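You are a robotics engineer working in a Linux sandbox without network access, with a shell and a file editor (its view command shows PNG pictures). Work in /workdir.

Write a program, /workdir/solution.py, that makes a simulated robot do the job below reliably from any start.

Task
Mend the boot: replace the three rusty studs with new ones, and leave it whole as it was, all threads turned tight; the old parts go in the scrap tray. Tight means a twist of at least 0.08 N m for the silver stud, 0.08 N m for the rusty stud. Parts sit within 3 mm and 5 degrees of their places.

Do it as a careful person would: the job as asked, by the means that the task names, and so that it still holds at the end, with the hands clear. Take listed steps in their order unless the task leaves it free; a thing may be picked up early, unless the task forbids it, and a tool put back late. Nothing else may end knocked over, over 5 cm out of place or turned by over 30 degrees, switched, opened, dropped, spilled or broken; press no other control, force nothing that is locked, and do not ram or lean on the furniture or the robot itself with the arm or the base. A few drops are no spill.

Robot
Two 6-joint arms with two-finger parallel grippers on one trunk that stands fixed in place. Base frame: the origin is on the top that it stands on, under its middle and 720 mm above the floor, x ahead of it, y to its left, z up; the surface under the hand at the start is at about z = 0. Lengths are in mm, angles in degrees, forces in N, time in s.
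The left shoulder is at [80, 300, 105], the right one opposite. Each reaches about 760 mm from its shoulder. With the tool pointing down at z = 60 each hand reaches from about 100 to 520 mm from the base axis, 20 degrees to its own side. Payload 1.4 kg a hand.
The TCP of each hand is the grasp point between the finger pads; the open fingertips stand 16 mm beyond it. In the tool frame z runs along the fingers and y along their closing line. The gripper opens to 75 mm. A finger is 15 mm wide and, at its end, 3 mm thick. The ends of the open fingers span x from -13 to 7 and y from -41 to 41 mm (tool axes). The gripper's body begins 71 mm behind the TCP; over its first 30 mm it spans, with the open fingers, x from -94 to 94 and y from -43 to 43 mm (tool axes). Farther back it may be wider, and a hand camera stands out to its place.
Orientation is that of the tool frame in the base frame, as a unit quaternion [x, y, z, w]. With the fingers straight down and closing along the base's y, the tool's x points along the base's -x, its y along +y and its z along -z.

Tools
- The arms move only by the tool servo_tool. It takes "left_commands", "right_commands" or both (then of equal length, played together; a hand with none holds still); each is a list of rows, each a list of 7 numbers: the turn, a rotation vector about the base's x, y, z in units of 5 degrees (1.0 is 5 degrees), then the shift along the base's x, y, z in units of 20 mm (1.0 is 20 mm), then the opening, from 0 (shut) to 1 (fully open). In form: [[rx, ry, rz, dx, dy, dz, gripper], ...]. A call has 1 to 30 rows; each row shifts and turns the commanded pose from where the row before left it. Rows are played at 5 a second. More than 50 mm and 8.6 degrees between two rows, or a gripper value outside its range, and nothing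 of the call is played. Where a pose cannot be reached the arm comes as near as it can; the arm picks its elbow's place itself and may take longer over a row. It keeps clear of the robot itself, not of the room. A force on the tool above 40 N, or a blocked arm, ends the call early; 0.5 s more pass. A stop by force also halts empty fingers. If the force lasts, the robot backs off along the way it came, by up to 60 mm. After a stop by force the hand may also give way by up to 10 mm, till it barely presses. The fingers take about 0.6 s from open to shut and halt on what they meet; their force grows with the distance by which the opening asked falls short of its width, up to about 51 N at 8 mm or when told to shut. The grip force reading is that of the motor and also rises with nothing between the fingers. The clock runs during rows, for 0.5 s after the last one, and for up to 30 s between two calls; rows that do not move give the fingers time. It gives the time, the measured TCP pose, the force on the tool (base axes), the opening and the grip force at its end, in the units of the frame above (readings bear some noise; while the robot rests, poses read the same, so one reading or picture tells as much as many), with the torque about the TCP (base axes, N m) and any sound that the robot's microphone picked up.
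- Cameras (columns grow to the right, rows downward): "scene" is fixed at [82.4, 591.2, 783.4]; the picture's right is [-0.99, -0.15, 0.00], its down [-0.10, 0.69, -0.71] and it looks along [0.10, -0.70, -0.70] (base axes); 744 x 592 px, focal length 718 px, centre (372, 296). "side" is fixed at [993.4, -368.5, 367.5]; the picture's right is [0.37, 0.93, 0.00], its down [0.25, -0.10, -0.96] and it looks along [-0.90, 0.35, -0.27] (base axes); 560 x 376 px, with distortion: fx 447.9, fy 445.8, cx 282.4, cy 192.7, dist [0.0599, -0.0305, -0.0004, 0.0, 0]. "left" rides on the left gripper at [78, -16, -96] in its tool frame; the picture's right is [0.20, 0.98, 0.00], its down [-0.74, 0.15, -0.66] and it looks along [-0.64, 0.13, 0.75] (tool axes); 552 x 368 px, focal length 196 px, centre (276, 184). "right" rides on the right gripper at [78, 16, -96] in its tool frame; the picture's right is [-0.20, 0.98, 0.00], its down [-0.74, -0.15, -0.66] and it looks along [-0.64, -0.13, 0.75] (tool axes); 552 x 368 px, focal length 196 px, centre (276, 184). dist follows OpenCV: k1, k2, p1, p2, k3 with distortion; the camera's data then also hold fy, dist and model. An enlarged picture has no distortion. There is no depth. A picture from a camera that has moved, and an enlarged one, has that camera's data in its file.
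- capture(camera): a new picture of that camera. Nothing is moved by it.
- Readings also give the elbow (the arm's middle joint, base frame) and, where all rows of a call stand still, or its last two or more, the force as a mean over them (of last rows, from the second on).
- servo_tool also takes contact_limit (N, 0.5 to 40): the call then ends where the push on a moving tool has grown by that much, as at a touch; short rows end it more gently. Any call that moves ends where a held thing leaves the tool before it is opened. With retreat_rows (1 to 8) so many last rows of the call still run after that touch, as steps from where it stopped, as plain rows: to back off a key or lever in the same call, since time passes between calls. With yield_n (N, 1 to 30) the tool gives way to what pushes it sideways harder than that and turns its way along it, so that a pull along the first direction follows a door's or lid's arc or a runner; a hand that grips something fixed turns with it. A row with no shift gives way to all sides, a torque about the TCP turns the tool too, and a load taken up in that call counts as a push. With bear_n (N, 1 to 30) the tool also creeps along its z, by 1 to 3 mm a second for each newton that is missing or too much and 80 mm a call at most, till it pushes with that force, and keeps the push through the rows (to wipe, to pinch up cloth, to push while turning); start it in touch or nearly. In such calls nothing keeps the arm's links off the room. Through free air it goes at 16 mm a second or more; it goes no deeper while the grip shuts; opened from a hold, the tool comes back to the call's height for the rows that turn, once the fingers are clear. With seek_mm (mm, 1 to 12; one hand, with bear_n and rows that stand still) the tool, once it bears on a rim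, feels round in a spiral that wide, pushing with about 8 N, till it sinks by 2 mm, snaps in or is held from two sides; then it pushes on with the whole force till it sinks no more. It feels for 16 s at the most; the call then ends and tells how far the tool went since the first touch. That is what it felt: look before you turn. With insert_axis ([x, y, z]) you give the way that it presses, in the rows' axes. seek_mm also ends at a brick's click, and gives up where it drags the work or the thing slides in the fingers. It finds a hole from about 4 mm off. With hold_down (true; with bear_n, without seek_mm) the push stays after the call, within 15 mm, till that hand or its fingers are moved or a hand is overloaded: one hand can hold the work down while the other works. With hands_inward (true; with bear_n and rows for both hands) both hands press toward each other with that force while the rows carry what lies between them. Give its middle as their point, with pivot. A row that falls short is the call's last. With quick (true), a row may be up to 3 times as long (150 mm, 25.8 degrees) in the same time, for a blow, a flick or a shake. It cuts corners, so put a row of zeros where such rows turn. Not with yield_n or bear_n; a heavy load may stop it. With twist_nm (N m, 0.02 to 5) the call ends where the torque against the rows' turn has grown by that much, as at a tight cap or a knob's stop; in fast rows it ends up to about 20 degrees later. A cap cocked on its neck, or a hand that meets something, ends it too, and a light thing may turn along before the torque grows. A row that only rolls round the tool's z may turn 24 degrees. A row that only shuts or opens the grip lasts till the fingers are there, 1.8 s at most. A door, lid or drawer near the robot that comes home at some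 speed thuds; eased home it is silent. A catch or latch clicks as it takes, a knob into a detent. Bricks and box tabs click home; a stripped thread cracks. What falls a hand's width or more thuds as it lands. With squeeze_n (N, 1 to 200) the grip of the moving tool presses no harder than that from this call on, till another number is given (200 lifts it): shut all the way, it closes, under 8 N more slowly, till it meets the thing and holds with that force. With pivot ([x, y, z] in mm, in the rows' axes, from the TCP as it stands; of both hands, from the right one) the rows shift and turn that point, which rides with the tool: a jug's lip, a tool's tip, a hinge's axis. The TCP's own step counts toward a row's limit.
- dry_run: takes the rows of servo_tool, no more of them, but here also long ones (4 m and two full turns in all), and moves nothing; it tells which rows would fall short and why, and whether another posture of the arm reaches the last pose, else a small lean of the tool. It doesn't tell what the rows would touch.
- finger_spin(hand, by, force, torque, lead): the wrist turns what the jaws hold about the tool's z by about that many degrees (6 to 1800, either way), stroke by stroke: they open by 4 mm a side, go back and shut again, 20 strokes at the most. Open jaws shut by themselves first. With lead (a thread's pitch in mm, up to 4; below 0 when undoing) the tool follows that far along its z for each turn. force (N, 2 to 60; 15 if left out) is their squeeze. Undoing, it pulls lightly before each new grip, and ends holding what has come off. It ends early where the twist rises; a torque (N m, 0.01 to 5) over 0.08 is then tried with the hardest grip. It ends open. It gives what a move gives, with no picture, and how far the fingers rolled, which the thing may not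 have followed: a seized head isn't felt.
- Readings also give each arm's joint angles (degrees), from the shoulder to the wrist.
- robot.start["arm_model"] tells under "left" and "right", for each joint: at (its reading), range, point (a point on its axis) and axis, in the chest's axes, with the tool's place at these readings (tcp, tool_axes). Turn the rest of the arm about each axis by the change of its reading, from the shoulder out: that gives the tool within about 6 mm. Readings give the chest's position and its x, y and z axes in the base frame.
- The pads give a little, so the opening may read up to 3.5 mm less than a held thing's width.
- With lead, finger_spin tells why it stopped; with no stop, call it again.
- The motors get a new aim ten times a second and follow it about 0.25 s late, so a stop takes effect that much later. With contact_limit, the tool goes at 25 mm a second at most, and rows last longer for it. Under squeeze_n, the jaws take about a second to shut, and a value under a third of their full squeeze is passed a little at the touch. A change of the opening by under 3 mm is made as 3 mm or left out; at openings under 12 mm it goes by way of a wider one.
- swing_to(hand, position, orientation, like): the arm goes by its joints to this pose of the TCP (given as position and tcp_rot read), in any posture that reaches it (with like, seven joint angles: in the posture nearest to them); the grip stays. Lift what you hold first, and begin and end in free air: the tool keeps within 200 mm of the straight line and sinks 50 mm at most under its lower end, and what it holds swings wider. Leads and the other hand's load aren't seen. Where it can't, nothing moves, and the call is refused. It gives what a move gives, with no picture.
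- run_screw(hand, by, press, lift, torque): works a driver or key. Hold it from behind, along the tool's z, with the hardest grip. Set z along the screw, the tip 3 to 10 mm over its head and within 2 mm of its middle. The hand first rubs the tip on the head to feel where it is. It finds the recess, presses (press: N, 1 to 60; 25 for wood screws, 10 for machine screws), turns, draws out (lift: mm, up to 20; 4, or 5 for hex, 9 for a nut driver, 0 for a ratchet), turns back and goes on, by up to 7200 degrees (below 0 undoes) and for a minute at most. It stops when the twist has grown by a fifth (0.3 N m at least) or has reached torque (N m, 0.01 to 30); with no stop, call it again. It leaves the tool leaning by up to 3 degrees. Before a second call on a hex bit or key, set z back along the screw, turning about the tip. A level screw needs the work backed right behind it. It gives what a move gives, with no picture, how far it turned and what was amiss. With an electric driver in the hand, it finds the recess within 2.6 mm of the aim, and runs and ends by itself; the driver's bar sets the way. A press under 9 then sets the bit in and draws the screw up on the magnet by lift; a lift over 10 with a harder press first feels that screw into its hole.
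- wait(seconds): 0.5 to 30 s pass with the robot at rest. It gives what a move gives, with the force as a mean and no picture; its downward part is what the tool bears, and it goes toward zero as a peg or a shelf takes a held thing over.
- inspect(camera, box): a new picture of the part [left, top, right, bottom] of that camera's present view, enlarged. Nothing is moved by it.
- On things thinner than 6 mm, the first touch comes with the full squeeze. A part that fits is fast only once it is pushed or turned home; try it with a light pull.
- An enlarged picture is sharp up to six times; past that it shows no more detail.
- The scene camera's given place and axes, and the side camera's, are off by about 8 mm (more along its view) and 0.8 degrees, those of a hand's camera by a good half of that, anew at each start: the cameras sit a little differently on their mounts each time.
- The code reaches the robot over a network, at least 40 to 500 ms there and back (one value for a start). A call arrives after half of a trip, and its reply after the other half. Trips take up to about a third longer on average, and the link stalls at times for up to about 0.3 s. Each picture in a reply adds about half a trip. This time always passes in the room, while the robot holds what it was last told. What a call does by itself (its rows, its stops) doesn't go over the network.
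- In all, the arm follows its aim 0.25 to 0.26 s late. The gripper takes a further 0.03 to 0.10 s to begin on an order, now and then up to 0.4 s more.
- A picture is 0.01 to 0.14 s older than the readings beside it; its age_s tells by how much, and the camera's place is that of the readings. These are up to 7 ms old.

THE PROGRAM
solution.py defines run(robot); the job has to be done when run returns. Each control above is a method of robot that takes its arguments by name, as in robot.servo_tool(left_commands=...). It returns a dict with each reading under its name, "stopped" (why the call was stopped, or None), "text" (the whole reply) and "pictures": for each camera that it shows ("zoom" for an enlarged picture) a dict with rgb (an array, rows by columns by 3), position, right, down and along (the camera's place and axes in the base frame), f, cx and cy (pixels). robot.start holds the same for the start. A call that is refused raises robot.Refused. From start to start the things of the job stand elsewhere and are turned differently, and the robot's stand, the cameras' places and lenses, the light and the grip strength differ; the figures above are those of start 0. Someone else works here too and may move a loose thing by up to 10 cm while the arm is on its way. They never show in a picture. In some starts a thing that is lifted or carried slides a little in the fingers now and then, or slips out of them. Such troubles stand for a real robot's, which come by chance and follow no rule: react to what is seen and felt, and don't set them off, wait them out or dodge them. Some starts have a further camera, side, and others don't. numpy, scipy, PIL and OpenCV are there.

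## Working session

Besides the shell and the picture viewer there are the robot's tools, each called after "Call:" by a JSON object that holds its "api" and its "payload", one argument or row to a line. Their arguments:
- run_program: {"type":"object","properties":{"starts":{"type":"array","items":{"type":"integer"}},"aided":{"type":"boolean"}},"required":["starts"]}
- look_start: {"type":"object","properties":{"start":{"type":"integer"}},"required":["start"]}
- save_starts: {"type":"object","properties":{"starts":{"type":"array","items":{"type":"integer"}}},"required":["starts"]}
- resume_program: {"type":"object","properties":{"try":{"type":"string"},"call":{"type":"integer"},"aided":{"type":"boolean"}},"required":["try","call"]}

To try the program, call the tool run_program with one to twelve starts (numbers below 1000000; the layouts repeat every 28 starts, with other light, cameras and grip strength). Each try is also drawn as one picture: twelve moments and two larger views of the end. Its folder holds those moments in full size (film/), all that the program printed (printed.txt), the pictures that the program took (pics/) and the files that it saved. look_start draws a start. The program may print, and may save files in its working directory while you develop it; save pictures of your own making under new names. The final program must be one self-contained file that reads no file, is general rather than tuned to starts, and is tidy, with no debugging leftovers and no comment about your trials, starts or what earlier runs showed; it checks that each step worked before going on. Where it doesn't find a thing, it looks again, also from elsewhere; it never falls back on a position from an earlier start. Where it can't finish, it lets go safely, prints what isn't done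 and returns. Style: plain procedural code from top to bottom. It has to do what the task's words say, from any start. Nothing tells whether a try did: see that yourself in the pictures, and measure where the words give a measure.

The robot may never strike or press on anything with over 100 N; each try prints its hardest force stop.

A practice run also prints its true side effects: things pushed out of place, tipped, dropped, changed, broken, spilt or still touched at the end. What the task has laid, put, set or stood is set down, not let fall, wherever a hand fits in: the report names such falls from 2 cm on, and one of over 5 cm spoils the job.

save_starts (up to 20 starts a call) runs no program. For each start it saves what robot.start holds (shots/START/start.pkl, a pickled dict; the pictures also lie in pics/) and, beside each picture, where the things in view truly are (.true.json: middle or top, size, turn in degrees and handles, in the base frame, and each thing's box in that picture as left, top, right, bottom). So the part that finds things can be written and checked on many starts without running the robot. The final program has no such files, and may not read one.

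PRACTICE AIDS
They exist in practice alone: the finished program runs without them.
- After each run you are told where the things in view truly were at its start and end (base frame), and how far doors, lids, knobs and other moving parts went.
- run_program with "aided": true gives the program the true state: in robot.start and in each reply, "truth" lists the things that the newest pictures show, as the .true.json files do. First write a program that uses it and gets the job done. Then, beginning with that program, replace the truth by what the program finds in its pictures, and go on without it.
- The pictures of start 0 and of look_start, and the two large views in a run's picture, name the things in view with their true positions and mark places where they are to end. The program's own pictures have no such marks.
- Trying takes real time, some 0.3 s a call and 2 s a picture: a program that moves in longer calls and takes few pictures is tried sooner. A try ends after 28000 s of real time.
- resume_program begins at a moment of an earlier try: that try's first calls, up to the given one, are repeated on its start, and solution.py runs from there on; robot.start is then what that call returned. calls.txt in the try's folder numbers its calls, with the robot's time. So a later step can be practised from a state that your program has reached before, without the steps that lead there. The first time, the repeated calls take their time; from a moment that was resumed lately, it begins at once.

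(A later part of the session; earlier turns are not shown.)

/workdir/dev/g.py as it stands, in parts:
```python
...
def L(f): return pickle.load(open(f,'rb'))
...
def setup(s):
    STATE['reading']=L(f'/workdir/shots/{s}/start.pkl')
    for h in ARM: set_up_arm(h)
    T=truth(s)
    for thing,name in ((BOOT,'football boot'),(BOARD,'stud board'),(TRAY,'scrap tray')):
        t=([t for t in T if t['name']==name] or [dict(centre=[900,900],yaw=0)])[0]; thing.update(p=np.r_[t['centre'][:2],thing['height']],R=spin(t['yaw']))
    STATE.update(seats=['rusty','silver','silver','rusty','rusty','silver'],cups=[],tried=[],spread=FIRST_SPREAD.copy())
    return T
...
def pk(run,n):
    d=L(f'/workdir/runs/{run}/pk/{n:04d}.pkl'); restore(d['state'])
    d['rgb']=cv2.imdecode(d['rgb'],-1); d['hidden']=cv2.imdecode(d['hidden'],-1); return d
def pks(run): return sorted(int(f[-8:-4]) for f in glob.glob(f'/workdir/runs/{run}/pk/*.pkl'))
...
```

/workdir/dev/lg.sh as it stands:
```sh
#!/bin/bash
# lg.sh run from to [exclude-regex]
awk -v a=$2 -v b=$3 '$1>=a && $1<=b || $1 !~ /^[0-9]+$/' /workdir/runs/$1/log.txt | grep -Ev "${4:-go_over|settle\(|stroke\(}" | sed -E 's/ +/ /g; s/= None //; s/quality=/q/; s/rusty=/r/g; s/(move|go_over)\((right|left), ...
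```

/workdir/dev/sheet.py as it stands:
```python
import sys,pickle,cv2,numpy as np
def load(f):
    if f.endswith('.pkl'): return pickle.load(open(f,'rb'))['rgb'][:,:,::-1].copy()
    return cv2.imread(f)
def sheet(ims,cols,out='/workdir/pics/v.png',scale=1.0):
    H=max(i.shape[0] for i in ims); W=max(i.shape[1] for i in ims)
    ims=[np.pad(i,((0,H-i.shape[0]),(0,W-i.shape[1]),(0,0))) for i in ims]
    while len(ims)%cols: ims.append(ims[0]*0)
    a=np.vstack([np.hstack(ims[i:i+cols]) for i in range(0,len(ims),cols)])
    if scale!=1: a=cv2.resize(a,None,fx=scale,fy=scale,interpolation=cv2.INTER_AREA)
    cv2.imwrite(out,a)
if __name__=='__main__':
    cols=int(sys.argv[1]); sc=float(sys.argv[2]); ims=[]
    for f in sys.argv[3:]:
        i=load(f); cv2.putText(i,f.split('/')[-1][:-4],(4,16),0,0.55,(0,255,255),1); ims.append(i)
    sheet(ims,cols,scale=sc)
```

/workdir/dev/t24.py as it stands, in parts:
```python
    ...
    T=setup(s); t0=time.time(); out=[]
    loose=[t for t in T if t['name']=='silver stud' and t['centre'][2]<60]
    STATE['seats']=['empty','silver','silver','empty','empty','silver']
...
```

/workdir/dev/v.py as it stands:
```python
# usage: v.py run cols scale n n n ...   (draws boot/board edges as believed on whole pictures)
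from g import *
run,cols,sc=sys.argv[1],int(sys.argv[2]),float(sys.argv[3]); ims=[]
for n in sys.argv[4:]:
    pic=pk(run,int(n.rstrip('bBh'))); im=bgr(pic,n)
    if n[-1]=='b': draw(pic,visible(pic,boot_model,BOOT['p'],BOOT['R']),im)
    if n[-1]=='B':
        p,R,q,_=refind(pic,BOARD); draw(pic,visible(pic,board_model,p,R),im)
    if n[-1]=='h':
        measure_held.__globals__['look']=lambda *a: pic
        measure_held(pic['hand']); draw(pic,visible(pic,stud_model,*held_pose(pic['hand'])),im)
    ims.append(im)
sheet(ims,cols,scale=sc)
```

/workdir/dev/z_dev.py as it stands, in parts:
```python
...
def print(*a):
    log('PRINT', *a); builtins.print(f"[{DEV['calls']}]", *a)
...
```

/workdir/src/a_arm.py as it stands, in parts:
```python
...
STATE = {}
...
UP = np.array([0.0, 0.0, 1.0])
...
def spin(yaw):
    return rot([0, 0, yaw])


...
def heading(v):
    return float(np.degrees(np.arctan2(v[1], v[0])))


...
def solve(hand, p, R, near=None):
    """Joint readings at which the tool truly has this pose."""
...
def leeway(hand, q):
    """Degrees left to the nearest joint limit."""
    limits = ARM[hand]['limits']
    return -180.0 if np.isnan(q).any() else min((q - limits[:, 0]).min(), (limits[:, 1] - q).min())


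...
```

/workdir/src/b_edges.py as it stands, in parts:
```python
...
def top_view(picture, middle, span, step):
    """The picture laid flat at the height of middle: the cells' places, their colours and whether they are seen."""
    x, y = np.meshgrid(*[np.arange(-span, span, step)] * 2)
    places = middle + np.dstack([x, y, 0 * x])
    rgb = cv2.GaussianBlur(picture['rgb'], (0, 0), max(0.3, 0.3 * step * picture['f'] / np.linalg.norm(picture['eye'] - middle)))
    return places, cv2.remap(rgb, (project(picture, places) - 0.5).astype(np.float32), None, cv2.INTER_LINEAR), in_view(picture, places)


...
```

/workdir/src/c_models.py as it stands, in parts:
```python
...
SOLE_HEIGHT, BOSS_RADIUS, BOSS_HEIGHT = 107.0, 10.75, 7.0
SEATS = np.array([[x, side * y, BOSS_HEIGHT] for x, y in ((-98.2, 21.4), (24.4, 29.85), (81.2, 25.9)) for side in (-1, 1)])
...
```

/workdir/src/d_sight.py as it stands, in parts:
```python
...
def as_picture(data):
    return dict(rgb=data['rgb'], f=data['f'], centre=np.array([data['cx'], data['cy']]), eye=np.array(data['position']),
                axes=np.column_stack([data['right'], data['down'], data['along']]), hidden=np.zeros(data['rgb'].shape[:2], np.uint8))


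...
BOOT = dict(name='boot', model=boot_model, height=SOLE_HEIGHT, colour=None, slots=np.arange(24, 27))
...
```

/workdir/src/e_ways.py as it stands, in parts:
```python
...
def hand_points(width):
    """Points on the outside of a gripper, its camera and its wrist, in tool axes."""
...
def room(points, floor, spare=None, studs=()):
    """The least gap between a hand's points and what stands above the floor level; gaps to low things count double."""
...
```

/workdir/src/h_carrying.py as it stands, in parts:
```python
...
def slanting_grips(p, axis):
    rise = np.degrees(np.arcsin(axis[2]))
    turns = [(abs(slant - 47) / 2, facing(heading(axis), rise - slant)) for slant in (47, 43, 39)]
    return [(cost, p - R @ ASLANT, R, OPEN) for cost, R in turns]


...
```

```bash
cd /workdir/dev; cat > tz.py <<'EOF'
from g import *
run=sys.argv[1]; k=int(sys.argv[2]); a,b=int(sys.argv[3]),int(sys.argv[4])
for n in pks(run):
    if a<=n<=b:
        pic=pk(run,n); T=[t for t in pic['truth'] or [] if t['name'].endswith(' stud')]
        if not T: continue
        B=[t for t in pic['truth'] if t['name']=='football boot']
        if B: P=np.r_[B[0]['centre'][:2],107]+spin(B[0]['yaw'])@SEATS[k]
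        t=min(T,key=lambda t:np.linalg.norm(np.array(t['centre'])-P)); print(n,t['centre'],t['yaw'],t['tilt'],t['foot_top_z'],B[0]['centre'] if B else '',B[0]['yaw'] if B else '')
EOF
python3 tz.py 020_start1 3 12 120; ./lg.sh 020_start1 14 50 "go_over|refind"; ./lg.sh 020_start2 0 300 "settle\(|stroke\(|refind boot|shut\((left|right), (35|25)\) = 16|go_over" | head -120
```

```text
12 [175.0, -54.0, 120.0] -106.0 0 [108.0, 133.0] [153.0, -22.0, 57.0] -106.0
15 [175.0, -54.0, 120.0] -106.0 0 [108.0, 133.0] [153.0, -22.0, 57.0] -106.0
16 [175.0, -54.0, 120.0] -106.0 0 [108.0, 133.0] [153.0, -22.0, 57.0] -106.0
20 [175.0, -54.0, 120.0] -106.0 0 [108.0, 133.0] [153.0, -22.0, 57.0] -106.0
26 [175.0, -54.0, 121.0] 19.0 0 [108.0, 133.0] [153.0, -22.0, 57.0] -106.0
31 [175.0, -54.0, 121.0] 139.0 0 [109.0, 133.0] [153.0, -22.0, 57.0] -106.0
36 [175.0, -54.0, 121.0] -101.0 0 [109.0, 134.0] [153.0, -22.0, 57.0] -106.0
41 [175.0, -54.0, 122.0] 19.0 0 [109.0, 134.0] [153.0, -22.0, 57.0] -106.0
46 [175.0, -54.0, 122.0] 138.0 0 [110.0, 134.0] [153.0, -22.0, 57.0] -106.0
51 [175.0, -54.0, 122.0] -102.0 0 [110.0, 135.0] [153.0, -22.0, 57.0] -106.0
56 [175.0, -54.0, 123.0] 18.0 0 [110.0, 135.0] [153.0, -22.0, 57.0] -106.0
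61 [175.0, -54.0, 123.0] 139.0 0 [111.0, 135.0] [153.0, -22.0, 57.0] -106.0
66 [175.0, -54.0, 123.0] -101.0 0 [111.0, 136.0] [153.0, -22.0, 57.0] -106.0
71 [175.0, -54.0, 124.0] 18.0 0 [111.0, 136.0] [153.0, -22.0, 57.0] -106.0
76 [175.0, -54.0, 124.0] 138.0 0 [112.0, 136.0] [153.0, -22.0, 57.0] -106.0
81 [175.0, -54.0, 124.0] -102.0 0 [112.0, 137.0] [153.0, -22.0, 57.0] -106.0
86 [175.0, -54.0, 125.0] 18.0 0 [112.0, 137.0] [153.0, -22.0, 57.0] -106.0
94 [175.0, -54.0, 125.0] 138.0 0 [113.0, 137.0] [153.0, -22.0, 57.0] -106.0
101 [175.0, -54.0, 125.0] -102.0 0 [113.0, 138.0] [153.0, -22.0, 57.0] -106.0
109 [175.0, -54.0, 126.0] 18.0 0 [113.0, 138.0] [153.0, -22.0, 57.0] -106.0
116 [175.0, -54.0, 126.0] 138.0 0 [114.0, 138.0] [153.0, -22.0, 57.0] -106.0
 14 29 move([194.5,-57.6,160.9], <y61 z[0.05,0.09,-0.99]>) -> r [192.3,-56.6,161.1] <y61 z[0.05,0.09,-0.99]> F[-3, -1.8, -2.8] Tz0.0 w31.4 g0.1 
 16 29 seated_stud(right, 3) = {out=0.01 flats=15.87 rTrue} TRUE rusty [175, -54, 120] yaw-106.0 tilt0 z[108, 133] 
 17 32 move([194,-57.5,131.9], <y61 z[0.05,0.09,-0.99]>) -> r [196.6,-58.6,131.8] <y61 z[0.05,0.09,-0.99]> F[1.4, 1.8, 1.6] Tz0.0 w31.4 g0.0 
 17 32 < begin_strokes = {hand=right k=3 lean=6 least=-19.03 greatest=140.97 merit=103.60 yaw=60.97 out=0.01 flats=15.87 rTrue} 
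 21 37 settle(right, [194.5,-56.2,119], <y16 z[0.1,0.03,-0.99]>, [0,0,13], 1.30, 2) -> r [193.5,-55.4,131.8] <y16 z[0.1,0.03,-0.99]> F[0.4, 1.6, 0.2] Tz0.01 w31.4 g0.0 
 22 39 shut(right, 35) = 16.00 -> r [193.5,-56.3,131.8] <y15 z[0.1,0.03,-0.99]> F[1.3, 1.5, 2] Tz0.0 w16.0 g29.8 
 23 44 stroke({hand=right k=3 lean=6 least=-19.03 greatest=140.97 merit=103.60 yaw=60.97 out=0.01 flats=15.87 rTrue}, 1, 35, 7, 0.50) = False -> r [195.2,-55.5,131.8] <y-219 z[-0.09,0.07,-0.99]> F[2.4
 26 48 settle(right, [194.3,-56.3,119.2], <y21 z[0.1,0.04,-0.99]>, [0,0,13], 1.30, 2) -> r [193.3,-58,131.7] <y21 z[0.09,0.03,-1]> F[1.9, 2.2, 0.9] Tz0.03 w31.1 g0.0 
 27 50 shut(right, 35) = 16.20 -> r [193.4,-57,132.3] <y20 z[0.1,0.04,-0.99]> F[-0.3, 2, 0.1] Tz0.02 w16.2 g29.2 
 28 55 stroke({hand=right k=3 lean=6 least=-19.03 greatest=140.97 merit=103.60 yaw=140.57 out=0.35 flats=140.57 rTrue}, 1, 35, 7, 0.50) = False -> r [195.4,-56.2,132.5] <y-220 z[-0.08,0.08,-0.99]> F[2
 31 59 settle(right, [193.7,-56.5,119.3], <y20 z[0.1,0.04,-0.99]>, [0,0,13], 1.30, 2) -> r [192.8,-57.2,132.3] <y20 z[0.1,0.04,-0.99]> F[1, 3.1, 0.8] Tz0.02 w31.1 g0.1 
 32 61 shut(right, 35) = 16.20 -> r [193.6,-57.5,132.2] <y20 z[0.1,0.04,-0.99]> F[0.9, 3.3, 1.2] Tz0.02 w16.2 g28.6 
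 33 65 stroke({hand=right k=3 lean=6 least=-19.03 greatest=140.97 merit=103.60 yaw=140.49 out=0.69 flats=140.49 rTrue}, 1, 35, 12, 0.50) = False -> r [195.4,-56.8,132.1] <y-219 z[-0.09,0.07,-0.99]> F[
 36 68 settle(right, [194.2,-57,119.5], <y21 z[0.1,0.04,-0.99]>, [0,0,13], 1.30, 2) -> r [192.9,-56.9,132.9] <y21 z[0.1,0.04,-0.99]> F[0.1, -0.3, -0.6] Tz0.04 w31.1 g0.0 
 37 71 shut(right, 35) = 16.20 -> r [193,-57.3,132.5] <y21 z[0.1,0.04,-0.99]> F[-0.2, 2.4, 0.6] Tz0.03 w16.2 g29.2 
 38 74 stroke({hand=right k=3 lean=6 least=-19.03 greatest=140.97 merit=103.60 yaw=140.82 out=1.02 flats=140.82 rTrue}, 1, 35, 12, 0.50) = False -> r [195.3,-56.6,133] <y-219 z[-0.08,0.07,-0.99]> F[3.
 41 78 settle(right, [194.3,-57,119.7], <y21 z[0.1,0.04,-0.99]>, [0,0,13], 1.30, 2) -> r [193.7,-57.7,132.1] <y21 z[0.1,0.03,-0.99]> F[0.3, 2.8, 2.1] Tz0.02 w31.1 g0.1 
 42 81 shut(right, 35) = 16.20 -> r [193.5,-57.5,132.2] <y20 z[0.1,0.04,-0.99]> F[0.7, 2.8, 0.7] Tz0.05 w16.2 g29.4 
 43 84 stroke({hand=right k=3 lean=6 least=-19.03 greatest=140.97 merit=103.60 yaw=140.87 out=1.35 flats=140.87 rTrue}, 1, 35, 12, 0.50) = False -> r [195.1,-56.7,132.5] <y-219 z[-0.09,0.07,-0.99]> F[
 46 88 settle(right, [194.2,-56.9,119.8], <y21 z[0.1,0.04,-0.99]>, [0,0,13], 1.30, 2) -> r [192.6,-58.3,132.5] <y21 z[0.1,0.04,-0.99]> F[0, 0.8, -1.2] Tz0.06 w31.1 g0.1 
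 47 91 shut(right, 35) = 16.20 -> r [192.4,-57.9,132.6] <y20 z[0.1,0.04,-0.99]> F[0.9, 2.3, -0.5] Tz0.05 w16.2 g29.3 
 48 94 stroke({hand=right k=3 lean=6 least=-19.03 greatest=140.97 merit=103.60 yaw=140.78 out=1.69 flats=140.78 rTrue}, 1, 35, 12, 0.50) = False -> r [195.7,-57.5,132.5] <y-219 z[-0.09,0.06,-0.99]> F[
 1 0 calibrate_camera(left) = 0.83 
 2 0 calibrate_camera(right) = 0.88 
 2 0 > get_bearings()
 2 0 > find(boot)
 3 0 > find(board)
 4 0 > find(scrap tray)
 12 23 ['rusty', 'silver', 'silver', 'rusty', 'rusty', 'silver']
 12 23 > take_out(0)
 12 23 > unscrew(0)
 12 23 > begin_strokes(0)
 17 36 move([191.3,149.3,160.5], <y-49 z[0,0,-1]>) -> l [190.4,149.2,160.6] <y-49 z[0,0,-1]> F[-1.1, 0.9, 0.1] Tz-0.01 w30.4 g0.1 
 19 36 seated_stud(left, 0) = {out=0.08 flats=80.67 rTrue} TRUE rusty [192, 150, 120] yaw-98.0 tilt0 z[108, 133] 
 20 38 move([187,151.1,131.5], <y-49 z[0,0,-1]>) -> l [185.2,150.7,131.6] <y-48 z[0,-0,-1]> F[0.2, -0.8, 0.4] Tz0.01 w30.4 g0.1 
 20 38 < begin_strokes = {hand=left k=0 lean=0 least=-168.95 greatest=71.05 merit=182.40 yaw=-48.95 out=0.08 flats=80.67 rTrue} 
 65 134 move([182.7,150.3,139.2], <y70 z[-0.01,-0.01,-1]>) -> l [182.1,150.9,133.3] <y70 z[-0.02,-0,-1]> F[-1.2, 0.2, -5.9] Tz0.02 w16.0 g34.5 
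 66 135 move([182.7,150.3,133.2], <y70 z[-0.01,-0.01,-1]>) -> l [182.9,150.1,133.3] <y70 z[-0.01,-0.01,-1]> F[1.7, -0.3, 2.4] Tz-0.02 w16.0 g34.0 
 66 135 comes_out(left, 0) = False -> l [182.9,150.1,133.3] <y70 z[-0.01,-0.01,-1]> F[1.7, -0.3, 2.4] Tz-0.02 w16.0 g34.0 
 72 149 move([182.1,150.5,139], <y71 z[-0.01,-0,-1]>) -> l [181.2,150.1,133.5] <y70 z[-0.02,0.01,-1]> F[-0.3, 1.8, -5.3] Tz0.03 w16.0 g33.9 
 73 150 move([182.1,150.5,133], <y71 z[-0.01,-0,-1]>) -> l [182.8,150,133.4] <y71 z[-0,-0,-1]> F[1.7, -0.4, 1.1] Tz-0.06 w16.0 g33.8 
 73 150 comes_out(left, 0) = False -> l [182.8,150,133.4] <y71 z[-0,-0,-1]> F[1.7, -0.4, 1.1] Tz-0.06 w16.0 g33.8 
 81 165 move([183.9,151.4,141.5], <y71 z[-0.01,-0.01,-1]>) -> l [184.5,152.5,140.2] <y71 z[-0.01,-0,-1]> F[-0.1, 1.6, -1.8] Tz0.06 w16.0 g33.6 
 81 165 comes_out(left, 0) = True -> l [184.5,152.5,140.2] <y71 z[-0.01,-0,-1]> F[-0.1, 1.6, -1.8] Tz0.06 w16.0 g33.6 
 81 165 > stand_in_hole(left, 0)
 83 165 measure_held(left) = True ([0.4,-0,10.5], <y-90 z[-0.02,-0,-1]>) world ([187.3,151.4,131.6], <y-199 z[0.02,0.02,1]>)TRUE rusty [194, 152, 133] yaw-109.0 tilt0 z[121, 145] 
 84 167 move([185.3,150.2,147], <y71 z[0.01,0.02,-1]>) -> l [184.2,151.9,147.3] <y71 z[0.02,0.02,-1]> F[0.9, 0.6, -2.3] Tz-0.03 w16.0 g33.8 
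 86 167 measure_held(left) = True ([0.2,-0.1,10.6], <y-90 z[-0.02,0,-1]>) world ([184.5,152.1,136.9], <y-199 z[-0.01,-0.01,1]>)TRUE rusty [191, 152, 138] yaw-108.0 tilt2 z[126, 151] 
 87 169 move([185.3,150.2,139.1], <y71 z[0,0.02,-1]>) -> l [185.7,152.3,138.1] <y71 z[-0,0.02,-1]> F[1.2, 0.3, 1.2] Tz-0.01 w16.0 g33.9 
 92 173 move([185.5,150.2,132.6], <y71 z[0,0.02,-1]>) -> l [185,148.5,136.1] <y71 z[-0,0.01,-1]> F[1.1, -0.2, 2.6] Tz-0.02 w15.8 g33.0 
 93 175 move([186.8,154,132.6], <y71 z[0,0.02,-1]>) -> l [187.2,153.9,135.3] <y71 z[0.01,0.01,-1]> F[0.9, -1.8, 4.3] Tz0.02 w15.8 g32.6 
 94 176 move([183.8,145.5,132.6], <y71 z[0,0.02,-1]>) -> l [186,152.1,135.4] <y71 z[0.01,0.03,-1]> F[0.6, 5.9, 5] Tz-0.03 w15.8 g32.7 
 95 177 move([187.1,154.9,132.6], <y71 z[0,0.02,-1]>) -> l [187,153.8,135.3] <y71 z[0,0,-1]> F[0.7, -2, 0.7] Tz0.06 w15.8 g32.4 
 97 177 measure_held(left) = True ([3.7,-0.1,10.5], <y-90 z[-0.04,-0,-1]>) world ([185.7,150.2,124.8], <y-199 z[0.02,0.04,1]>)TRUE rusty [192, 151, 126] yaw-109.0 tilt0 z[114, 139] 
 98 179 move([186.5,152.9,134.4], <y71 z[0,0.02,-1]>) -> l [186.3,153.1,135.3] <y71 z[-0.01,0.02,-1]> F[-1, 2, -1.2] Tz0.04 w15.8 g33.0 
 100 182 move([186.6,153.1,158.9], <y71 z[-0,0.02,-1]>) -> l [188.1,151.6,158.3] <y71 z[-0.01,0.02,-1]> F[-0.4, 0.6, -1.6] Tz-0.04 w26.8 g0.1 
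 100 182 > draw_out(0)
 104 192 seated_stud(right, 0) = {out=5.87 flats=71.49 rTrue} TRUE rusty [192, 151, 126] yaw-108.0 tilt0 z[114, 138] 
 108 198 move([183.1,148.9,147], <y70 z[0.12,0.32,-0.94]>) -> r [183.3,149.3,144.6] <y70 z[0.11,0.31,-0.94]> F[2, 6.2, 3.4] Tz-0.03 w31.0 g0.1 
 110 200 move([182.9,148.3,137], <y70 z[0.12,0.32,-0.94]>) -> r [182.5,147.7,136.7] <y70 z[0.13,0.33,-0.94]> F[2.3, 5.4, 2.8] Tz0.01 w31.0 g0.0 
 111 202 shut(right, 30) = 16.00 -> r [182.4,148.8,138] <y70 z[0.12,0.33,-0.93]> F[-1.4, -1.7, -0.5] Tz0.01 w16.0 g26.6 
 112 203 move([182.4,148.8,144], <y70 z[0.12,0.33,-0.93]>) -> r [182.7,150.7,146] <y70 z[0.13,0.35,-0.93]> F[0, -1.8, -0.9] Tz0.02 w16.0 g26.7 
 112 203 comes_out(right, 0) = True -> r [182.7,150.7,146] <y70 z[0.13,0.35,-0.93]> F[0, -1.8, -0.9] Tz0.02 w16.0 g26.7 
 112 203 > put_in_tray()
 112 203 > view_tray()
 114 208 refind board q0.55 d [-9.9,-26.3,-22] [-0.2,-0,0]
 114 208 cups ([530.1,97.6,87.5])
 114 208 spot_tray(pic) = True [374,-203.9,26.1] 
 114 208 < view_tray = () 
 115 208 measure_held(right) = True ([1,0.2,13.3], <y-91 z[-0.39,-0.01,-0.92]>) world ([395.1,-175.6,170.9], <y-249 z[0.3,0.17,0.94]>)TRUE rusty [403, -166, 172] yaw-157.0 tilt14 z[157, 186] 
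 117 211 refind board q0.58 d [3.5,7.1,-3.9] [-1.5,-0.8,0.9]
 117 211 spot_tray(pic) = True [376.2,-196.1,26.4] 
 118 214 move([375.1,-203.7,42.5], <y17 z[0,0,-1]>) -> r [374.3,-205,45.2] <y17 z[-0,0,-1]> F[1.2, -1, 1] Tz-0.01 w16.0 g26.5 
 119 215 move([375.1,-203.7,32.5], <y17 z[0,0,-1]>) -> r [374.1,-204.3,38.5] <y17 z[0,-0,-1]> F[1.2, -0.8, 7.3] Tz0.02 w16.0 g25.8 
 121 218 move([375.3,-203.9,59], <y17 z[-0,-0,-1]>) -> r [376.1,-204.1,55] <y17 z[0.01,0,-1]> F[0.3, -1.2, -0.9] Tz-0.02 w27.2 g0.0 
 121 218 > gather_scrap(1)
 121 218 > view_tray()
 123 220 refind board q0.56 d [2.9,-2.8,-6.9] [-1.1,0.1,-0.8]
 123 220 cups ([521.7,91.5,95.9])
 123 220 spot_tray(pic) = True [376.6,-198.2,27.2] 
 123 220 < view_tray = ([389.6,-215.2,18.2]) 
 123 220 > put_in(0)
 123 220 > find_loose(False, 1)
 125 224 refind board q0.52 d [-4.6,10.5,-9.1] [-2.6,-0,-1.5]
 126 224 lying_stud = {p=[214.7,-316.8,-0.9] R=<y-44 z[-0.71,0.7,-0.06]> q0.34 rFalse} TRUE silver [215, -288, 9] yaw-132.0 tilt91 z[0, 17] cpu2
 127 224 lying_stud = {p=[239.9,-183,19.8] R=<y40 z[-0.76,-0.58,0.3]> q0.43 rFalse} TRUE silver [244, -159, 10] yaw-19.0 tilt78 z[-4, 25] cpu2
 127 224 < find_loose = {p=[239.9,-183,19.8] R=<y40 z[-0.76,-0.58,0.3]> q0.43 rFalse} 
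 127 224 > pick_up({p=[239.9,-183,19.8] R=<y40 z[-0.76,-0.58,0.3]> q0.43 rFalse})
 129 233 refind board q0.55 d [-4.5,10.7,18.3] [-2.8,2.2,-0.9]
 130 233 lying_stud = {p=[234.6,-170.5,16.8] R=<y35 z[-0.83,-0.53,0.17]> q0.53 rFalse} TRUE silver [244, -159, 10] yaw-19.0 tilt78 z[-4, 25] 
 130 233 plan_grip = ([233.2,-171.1,17], <y-268 z[0,0,-1]>, 33) 
 133 239 refind board q0.49 d [-7.4,-0.6,2] [0.1,1.5,0.8]
 134 239 lying_stud = {p=[236.3,-172.2,12.5] R=<y34 z[-0.84,-0.52,0.15]> q0.42 rFalse} TRUE silver [244, -159, 10] yaw-19.0 tilt78 z[-4, 25] cpu2
 134 239 plan_grip = ([234.8,-172.8,17], <y-268 z[0,0,-1]>, 33) 
 135 244 move([234.8,-172.8,37], <y-268 z[0,0,-1]>) -> r [235.7,-168.8,41.7] <y-269 z[-0,0.04,-1]> F[2.3, -3.9, 10] Tz0.05 w32.8 g0.0 
 137 245 refind board q0.48 d [-1.6,0.9,0.9] [0.1,-1.1,-0.4]
 138 245 lying_stud = {p=[234.8,-171.1,11.9] R=<y34 z[-0.84,-0.51,0.16]> q0.47 rFalse} TRUE silver [244, -159, 10] yaw-19.0 tilt78 z[-4, 25] 
 138 245 plan_grip = ([233.4,-171.6,17], <y-269 z[0,0,-1]>, 33) 
 140 249 move([233.4,-171.6,27], <y-269 z[0,0,-1]>) -> r [232.8,-179.5,26.6] <y-268 z[-0,-0.04,-1]> F[2.9, -1.4, 8.6] Tz0.06 w32.8 g0.1 
 143 253 move([233.4,-171.6,17], <y-269 z[0,0,-1]>) -> r [233.3,-178.8,25.5] <y-269 z[0,-0.04,-1]> F[0.7, -3.6, 15.8] Tz0.02 w32.9 g0.1 
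 143 253 PRINT put_in: the fingers met something beside a stud
 143 253 > put_in(0)
 143 253 > find_loose(False, 1)
 145 257 refind board q0.62 d [4.7,-2.9,-0.2] [0.6,-0.2,-0.7]
 145 257 cups ([521.7,91.5,95.9], [283.1,-485.3,98.4])
 146 257 lying_stud = {p=[214.3,-641,-0] R=<y-174 z[0.92,-0.07,0.39]> q0.34 rFalse} TRUE silver [302, -332, 17] yaw-89.0 tilt90 z[8, 25] cpu2
 147 257 lying_stud = {p=[197.1,-302.3,16.7] R=<y-44 z[-0.72,0.7,-0.01]> q0.52 rFalse} TRUE silver [215, -288, 9] yaw-132.0 tilt91 z[0, 17] cpu2
 147 257 < find_loose = {p=[197.1,-302.3,16.7] R=<y-44 z[-0.72,0.7,-0.01]> q0.52 rFalse} 
 147 257 > pick_up({p=[197.1,-302.3,16.7] R=<y-44 z[-0.72,0.7,-0.01]> q0.52 rFalse})
 149 264 refind board q0.64 d [-1.4,-0,-0.2] [0,0.4,0.3]
 149 264 cups ([521.7,91.5,95.9], [283.5,-485.1,98.9])
 150 264 lying_stud = {p=[197.8,-302.8,13.2] R=<y-44 z[-0.72,0.69,-0.01]> q0.50 rFalse} TRUE silver [215, -288, 9] yaw-132.0 tilt91 z[0, 17] 
 150 264 plan_grip = ([194.5,-301.5,20.7], <y-104 z[0.2,-0.05,-0.98]>, 33) 
 153 271 refind board q0.71 d [-1.8,1.4,-1.5] [1.5,0.5,-0.1]
 154 271 lying_stud = {p=[198.9,-301.7,12.2] R=<y-45 z[-0.71,0.71,0.01]> q0.57 rFalse} TRUE silver [215, -288, 9] yaw-132.0 tilt91 z[0, 17] 
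 154 271 plan_grip = ([195.6,-300.3,20.7], <y-105 z[0.2,-0.05,-0.98]>, 33) 
 155 273 move([195.6,-300.3,40.7], <y-105 z[0.2,-0.05,-0.98]>) -> r [195.1,-299.8,39] <y-106 z[0.19,-0.05,-0.98]> F[-0.3, -0.1, 1] Tz-0.01 w33.1 g0.0 
 157 274 refind board q0.67 d [-1.6,0.2,-2.3] [0.3,0.8,-0.3]
 158 274 lying_stud = {p=[198.4,-301,11.7] R=<y-45 z[-0.71,0.7,0.02]> q0.61 rFalse} TRUE silver [215, -288, 9] yaw-132.0 tilt91 z[0, 17] 
 158 274 plan_grip = ([195.1,-299.6,20.7], <y-105 z[0.2,-0.05,-0.98]>, 33) 
 160 278 move([195.1,-299.6,30.7], <y-105 z[0.2,-0.05,-0.98]>) -> r [194.6,-300.7,29.1] <y-105 z[0.19,-0.06,-0.98]> F[-1.1, 0.2, 0.9] Tz-0.04 w33.1 g0.1 
 162 280 move([195.1,-299.6,20.7], <y-105 z[0.2,-0.05,-0.98]>) -> r [196.3,-299.5,23] <y-105 z[0.21,-0.06,-0.98]> F[-1.7, 0.7, 2.5] Tz-0.01 w32.9 g0.0 
 163 282 shut(right, 25) = 21.80 -> r [198.5,-299.6,23.4] <y-105 z[0.22,-0.06,-0.97]> F[-1.6, -2.6, 4.3] Tz0.03 w21.8 g23.7 
 164 283 move([198.5,-299.6,45.4], <y-105 z[0.2,-0.05,-0.98]>) -> r [199.2,-298.4,44.7] <y-105 z[0.2,-0.05,-0.98]> F[-0.3, -0.7, -1.9] Tz0.0 w21.8 g23.0 
 165 283 measure_held(right) = True ([-3.8,1.4,10.8], <y-59 z[0.62,-0.78,-0.06]>) world ([201.8,-303.1,34.4], <y-62 z[-0.59,0.8,-0.1]>)TRUE silver [218, -289, 32] yaw-139.0 tilt96 z[22, 43] 
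 165 283 plan_standing(right, 0) 
 165 283 > lay_on_sole()
 168 290 measure_held(right) = True ([-3.2,1.7,9.8], <y-61 z[0.61,-0.78,-0.08]>) world ([175.5,82,171.8], <y-249 z[0.56,-0.82,-0.08]>)TRUE silver [190, 83, 172] yaw35.0 tilt97 z[160, 183] 
 168 290 plan_laying() = ([198,84.8,127.5], <y-52 z[-0.01,-0,-1]>) cpu2
 171 299 move([198.2,84.8,135.5], <y-52 z[-0.01,0,-1]>) -> r [197.6,82.3,132.3] <y-52 z[-0.01,-0.02,-1]> F[0.9, 2.4, 1.3] Tz-0.02 w21.8 g23.1 
 172 300 move([198.2,84.8,126.5], <y-52 z[-0.01,0,-1]>) -> r [196.9,85,125.9] <y-52 z[-0.01,-0.01,-1]> F[0.5, 1.9, 2.8] Tz0.01 w21.8 g22.9 
 174 303 move([196.9,84.5,147.7], <y-52 z[-0.01,-0.01,-1]>) -> r [196.8,85.7,146] <y-52 z[-0.01,-0.01,-1]> F[-2, -4.9, -2.2] Tz0.03 w32.8 g0.1 
 174 303 < lay_on_sole = {p=[200.2,83.4,116.1] R=<y11 z[-1,0,0.09]> rFalse} 
 174 303 > pick_up({p=[200.2,83.4,116.1] R=<y11 z[-1,0,0.09]> rFalse})
 174 303 plan_grip = ([190.7,83.4,123.8], <y-180 z[0.67,-0,-0.75]>, 31.00) 
 178 309 lying_stud = {p=[201.5,83.1,117.6] R=<y-3 z[-1,-0.03,-0.05]> q0.48 rFalse} TRUE silver [212, 84, 116] yaw-89.0 tilt90 z[107, 124] 
 178 309 plan_grip = ([191.5,82.8,123.2], <y-178 z[0.72,0.02,-0.7]>, 31.00) 
 179 312 move([191.5,82.8,143.2], <y-178 z[0.72,0.02,-0.7]>) -> r [189.7,82.8,139.6] <y-178 z[0.72,0.01,-0.7]> F[-0.2, 2.3, -0.1] Tz0.0 w32.8 g0.0 
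 182 313 lying_stud = {p=[201.3,83.3,116.4] R=<y-4 z[-1,-0.01,-0.05]> q0.54 rFalse} TRUE silver [212, 84, 116] yaw-89.0 tilt90 z[107, 124] 
 182 313 plan_grip = ([191.2,83.2,123.1], <y-179 z[0.72,0.01,-0.7]>, 31.00) 
 184 316 move([191.2,83.2,133.1], <y-179 z[0.72,0.01,-0.7]>) -> r [191.5,83.8,136.3] <y-179 z[0.72,0.02,-0.69]> F[-1.1, -0.6, 0.5] Tz-0.02 w32.8 g0.0 
 187 320 move([191.2,83.2,123.1], <y-179 z[0.72,0.01,-0.7]>) -> r [190.2,84.5,126] <y-179 z[0.72,0.01,-0.7]> F[0.7, 0.4, 0.4] Tz0.04 w32.8 g0.0 
```

```bash
cd /workdir/dev; python3 v.py 020_start2 3 1 114B 125B 129B 133B 145B 153B; cp ../pics/v.png ../pics/v2.png; python3 v.py 020_start0 3 1 81B 84B 92B 98B 124B 184B
```

```text
(no output)
```

View /workdir/pics/v2.png

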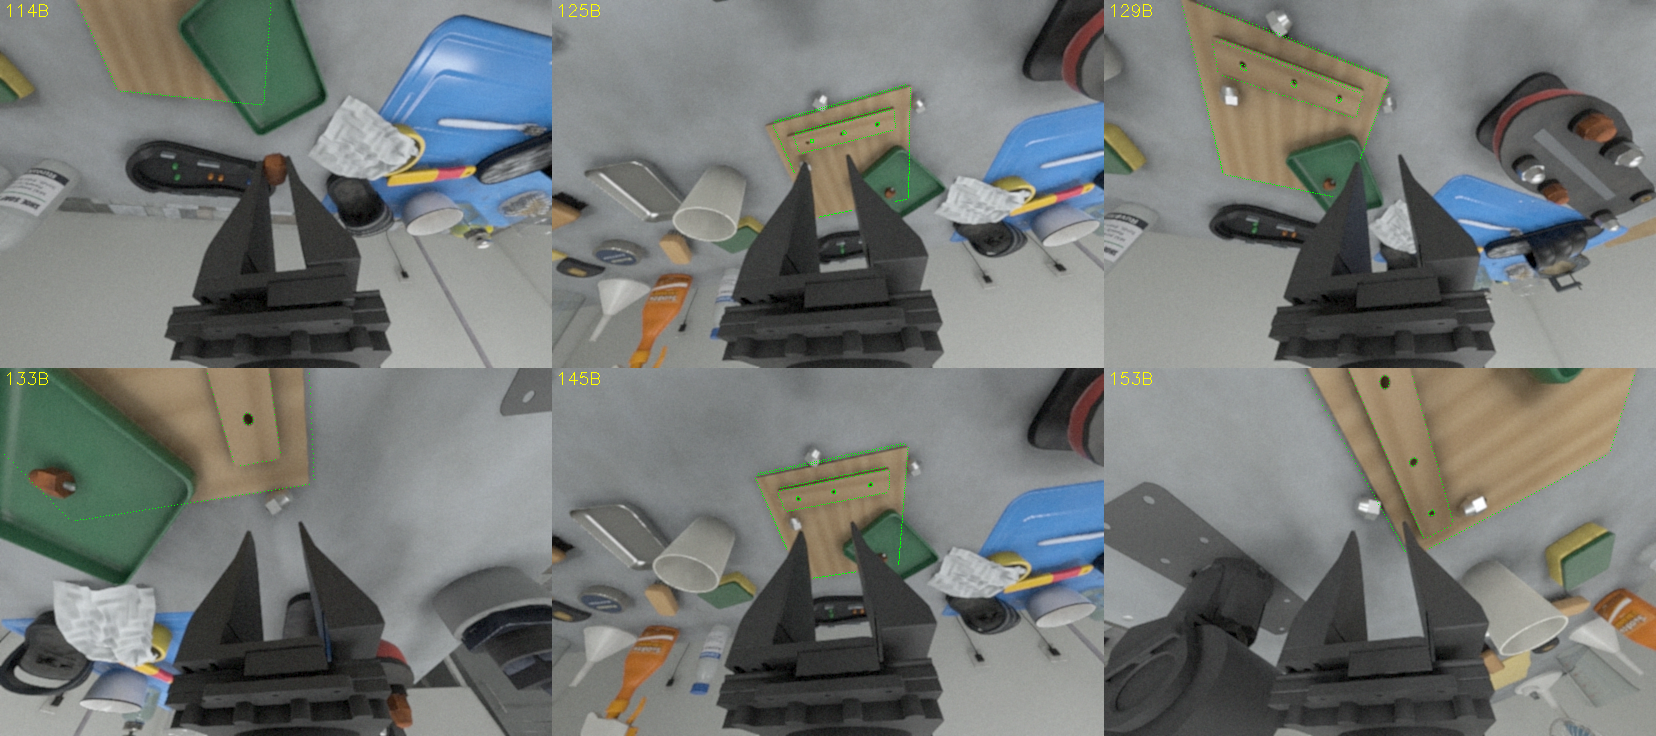

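View /workdir/pics/v.png

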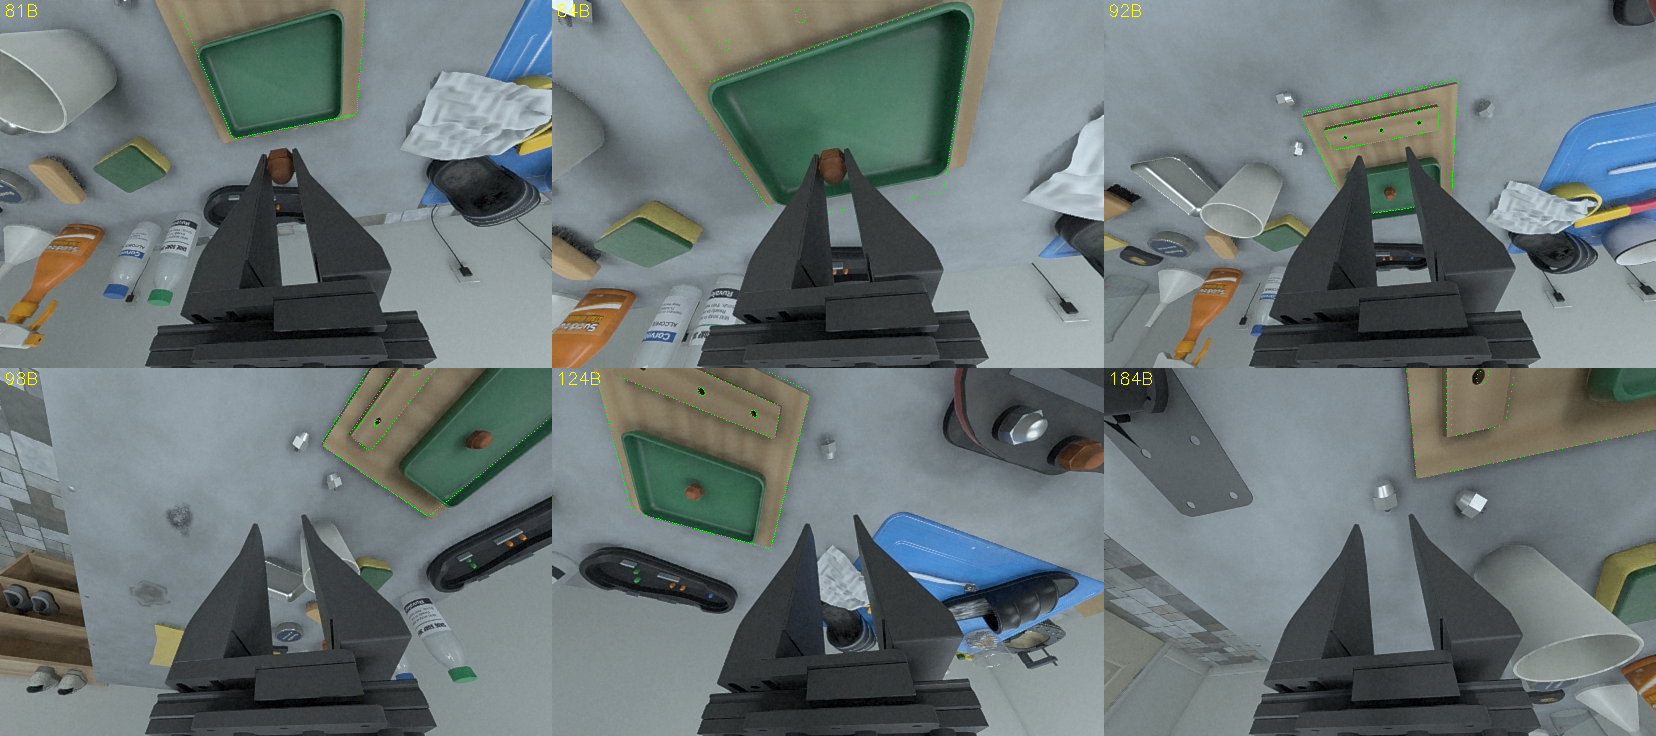

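```bash
cd /workdir/dev; cat > t25.py <<'EOF'
from g import *
for s in range(28):
    st=L(f'/workdir/shots/{s}/start.pkl'); print(s,{c:(round(v['f']),v['rgb'].shape[1],'D' if 'dist' in v else '') for c,v in st['pictures'].items()},end='; ' if s%2==0 else '\n')
for s in (0,1,2,12,18):
    setup(s); STATE['seats']=['empty','silver','silver','empty','empty','silver']; print('layout',s,BOOT['p'],heading(BOOT['R'][:,0]))
    for x,y in [(-50,0),(-35,0),(-15,0),(0,0),(24,0),(55,0),(81,0),(106,0)]:
        place = BOOT['p'] + BOOT['R'] @ [x, y, 8.5]; row=''
        for yaw in range(0,360,12):
            c,p,R,w=slanting_grips(place, spin(yaw)[:, 0])[1]
            g=room(hand_points(w)@R.T+p,SOLE_HEIGHT); lw=min(leeway('right',solve('right',p+UP*h,R)) for h in (0,15))
            row+=('.' if lw<0 else '#' if g<0 else str(int(min(9,g,1.5*lw))))
        print(f'{x:4d}',row)
EOF
python3 t25.py
```

```text
0 {'scene': (718, 744, ''), 'right': (196, 552, ''), 'left': (196, 552, ''), 'side': (448, 560, 'D')}; 1 {'scene': (813, 744, ''), 'right': (196, 552, ''), 'left': (196, 552, ''), 'side': (442, 560, 'D')}
2 {'scene': (813, 744, ''), 'right': (196, 552, ''), 'left': (196, 552, ''), 'side': (507, 560, 'D')}; 3 {'scene': (813, 744, ''), 'right': (196, 552, ''), 'left': (196, 552, ''), 'side': (507, 560, 'D')}
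4 {'scene': (745, 744, ''), 'right': (196, 552, ''), 'left': (196, 552, ''), 'side': (507, 560, 'D')}; 5 {'scene': (713, 744, ''), 'right': (196, 552, ''), 'left': (196, 552, ''), 'side': (496, 560, 'D')}
6 {'scene': (813, 744, ''), 'right': (196, 552, ''), 'left': (196, 552, ''), 'side': (505, 560, 'D')}; 7 {'scene': (769, 744, ''), 'right': (196, 552, ''), 'left': (196, 552, ''), 'side': (507, 560, 'D')}
8 {'scene': (813, 744, ''), 'right': (196, 552, ''), 'left': (196, 552, ''), 'side': (493, 560, 'D')}; 9 {'scene': (813, 744, ''), 'right': (196, 552, ''), 'left': (196, 552, ''), 'side': (475, 560, 'D')}
10 {'scene': (688, 744, ''), 'right': (196, 552, ''), 'left': (196, 552, ''), 'side': (486, 560, 'D')}; 11 {'scene': (724, 744, ''), 'right': (196, 552, ''), 'left': (196, 552, ''), 'side': (507, 560, 'D')}
12 {'scene': (813, 744, ''), 'right': (196, 552, ''), 'left': (196, 552, ''), 'side': (451, 560, 'D')}; 13 {'scene': (813, 744, ''), 'right': (196, 552, ''), 'left': (196, 552, ''), 'side': (461, 560, 'D')}
14 {'scene': (803, 744, ''), 'right': (196, 552, ''), 'left': (196, 552, ''), 'side': (459, 560, 'D')}; 15 {'scene': (813, 744, ''), 'right': (196, 552, ''), 'left': (196, 552, ''), 'side': (443, 560, 'D')}
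16 {'scene': (813, 744, ''), 'right': (196, 552, ''), 'left': (196, 552, ''), 'side': (507, 560, 'D')}; 17 {'scene': (742, 744, ''), 'right': (196, 552, ''), 'left': (196, 552, ''), 'side': (447, 560, 'D')}
18 {'scene': (750, 744, ''), 'right': (196, 552, ''), 'left': (196, 552, ''), 'side': (507, 560, 'D')}; 19 {'scene': (687, 744, ''), 'right': (196, 552, ''), 'left': (196, 552, ''), 'side': (507, 560, 'D')}
20 {'scene': (778, 744, ''), 'right': (196, 552, ''), 'left': (196, 552, ''), 'side': (507, 560, 'D')}; 21 {'scene': (813, 744, ''), 'right': (196, 552, ''), 'left': (196, 552, ''), 'side': (507, 560, 'D')}
22 {'scene': (813, 744, ''), 'right': (196, 552, ''), 'left': (196, 552, ''), 'side': (507, 560, 'D')}; 23 {'scene': (813, 744, ''), 'right': (196, 552, ''), 'left': (196, 552, ''), 'side': (492, 560, 'D')}
24 {'scene': (756, 744, ''), 'right': (196, 552, ''), 'left': (196, 552, ''), 'side': (489, 560, 'D')}; 25 {'scene': (687, 744, ''), 'right': (196, 552, ''), 'left': (196, 552, ''), 'side': (410, 560, 'D')}
26 {'scene': (709, 744, ''), 'right': (196, 552, ''), 'left': (196, 552, ''), 'side': (434, 560, 'D')}; 27 {'scene': (793, 744, ''), 'right': (196, 552, ''), 'left': (196, 552, ''), 'side': (442, 560, 'D')}
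layout 0 [147.  11. 107.] -83.0
 -50 ...............###........##6.
 -35 ...............###........###.
 -15 ..............####.......####.
   0 ..............####.......###0.
  24 ..............####.......####.
  55 ..............####......###4#.
  81 ..............##3#......#####.
 106 .............####0.....68664..
layout 1 [153. -22. 107.] -106.0
 -50 ..............####.......#596.
 -35 ..............####.......##86.
 -15 ..............####.......###1.
   0 ..............###1.......#0##.
  24 ..............####......####1.
  55 ..............###21.....#4###.
  81 ..............#####.....####1.
 106 ..............#0462#...#6411..
layout 2 [199.  50. 107.] -98.0
 -50 ..............091........0#9..
 -35 ..............39#........###..
 -15 ..............71#........###..
   0 ..............###........#1#..
  24 ..............###........###..
  55 ..............###........12#..
  81 .............#####......####..
 106 .............###15......6641..
layout 12 [306.  18. 107.] -89.0
 -50 .............099........###...
 -35 .............599........###...
 -15 .............997........###...
   0 .............2##........###...
  24 .............##4........###...
  55 ............####.......###3...
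  81 ............###........####...
 106 ...........#1##.......2976....
layout 18 [134.  44. 107.] -94.0
 -50 ...............9##........#59.
 -35 ...............3##........##8.
 -15 ...............###........###.
   0 ...............###........#0#.
  24 ...............###.......####.
  55 ..............####1......#4##.
  81 ..............#####......####.
 106 ..............##046.....16411.
```

```bash
cd /workdir/dev; cat > t26.py <<'EOF'
from g import *
ims=[]
for s in range(28):
    T=setup(s); pic=as_picture(STATE['reading']['pictures']['scene'])
    pl,col,seen=top_view(pic,np.array([280,-320,8.]),280,2.0)
    im=np.ascontiguousarray((255*(col[:,:,::-1]/255.)**0.7).astype(np.uint8))
    f=lambda p:(int((p[0]-0)/2),int((p[1]+600)/2))
    cv2.circle(im,f((60,-300)),110,(0,255,255),1)
    for t in T:
        if t['name']=='silver stud' and t['centre'][2]<60: cv2.circle(im,f(t['centre']),7,(0,0,255),1)
    cv2.putText(im,str(s),(4,16),0,0.55,(0,255,255),1); ims.append(im)
sheet(ims,7,scale=1.0)
EOF
python3 t26.py
```

```text
(no output)
```

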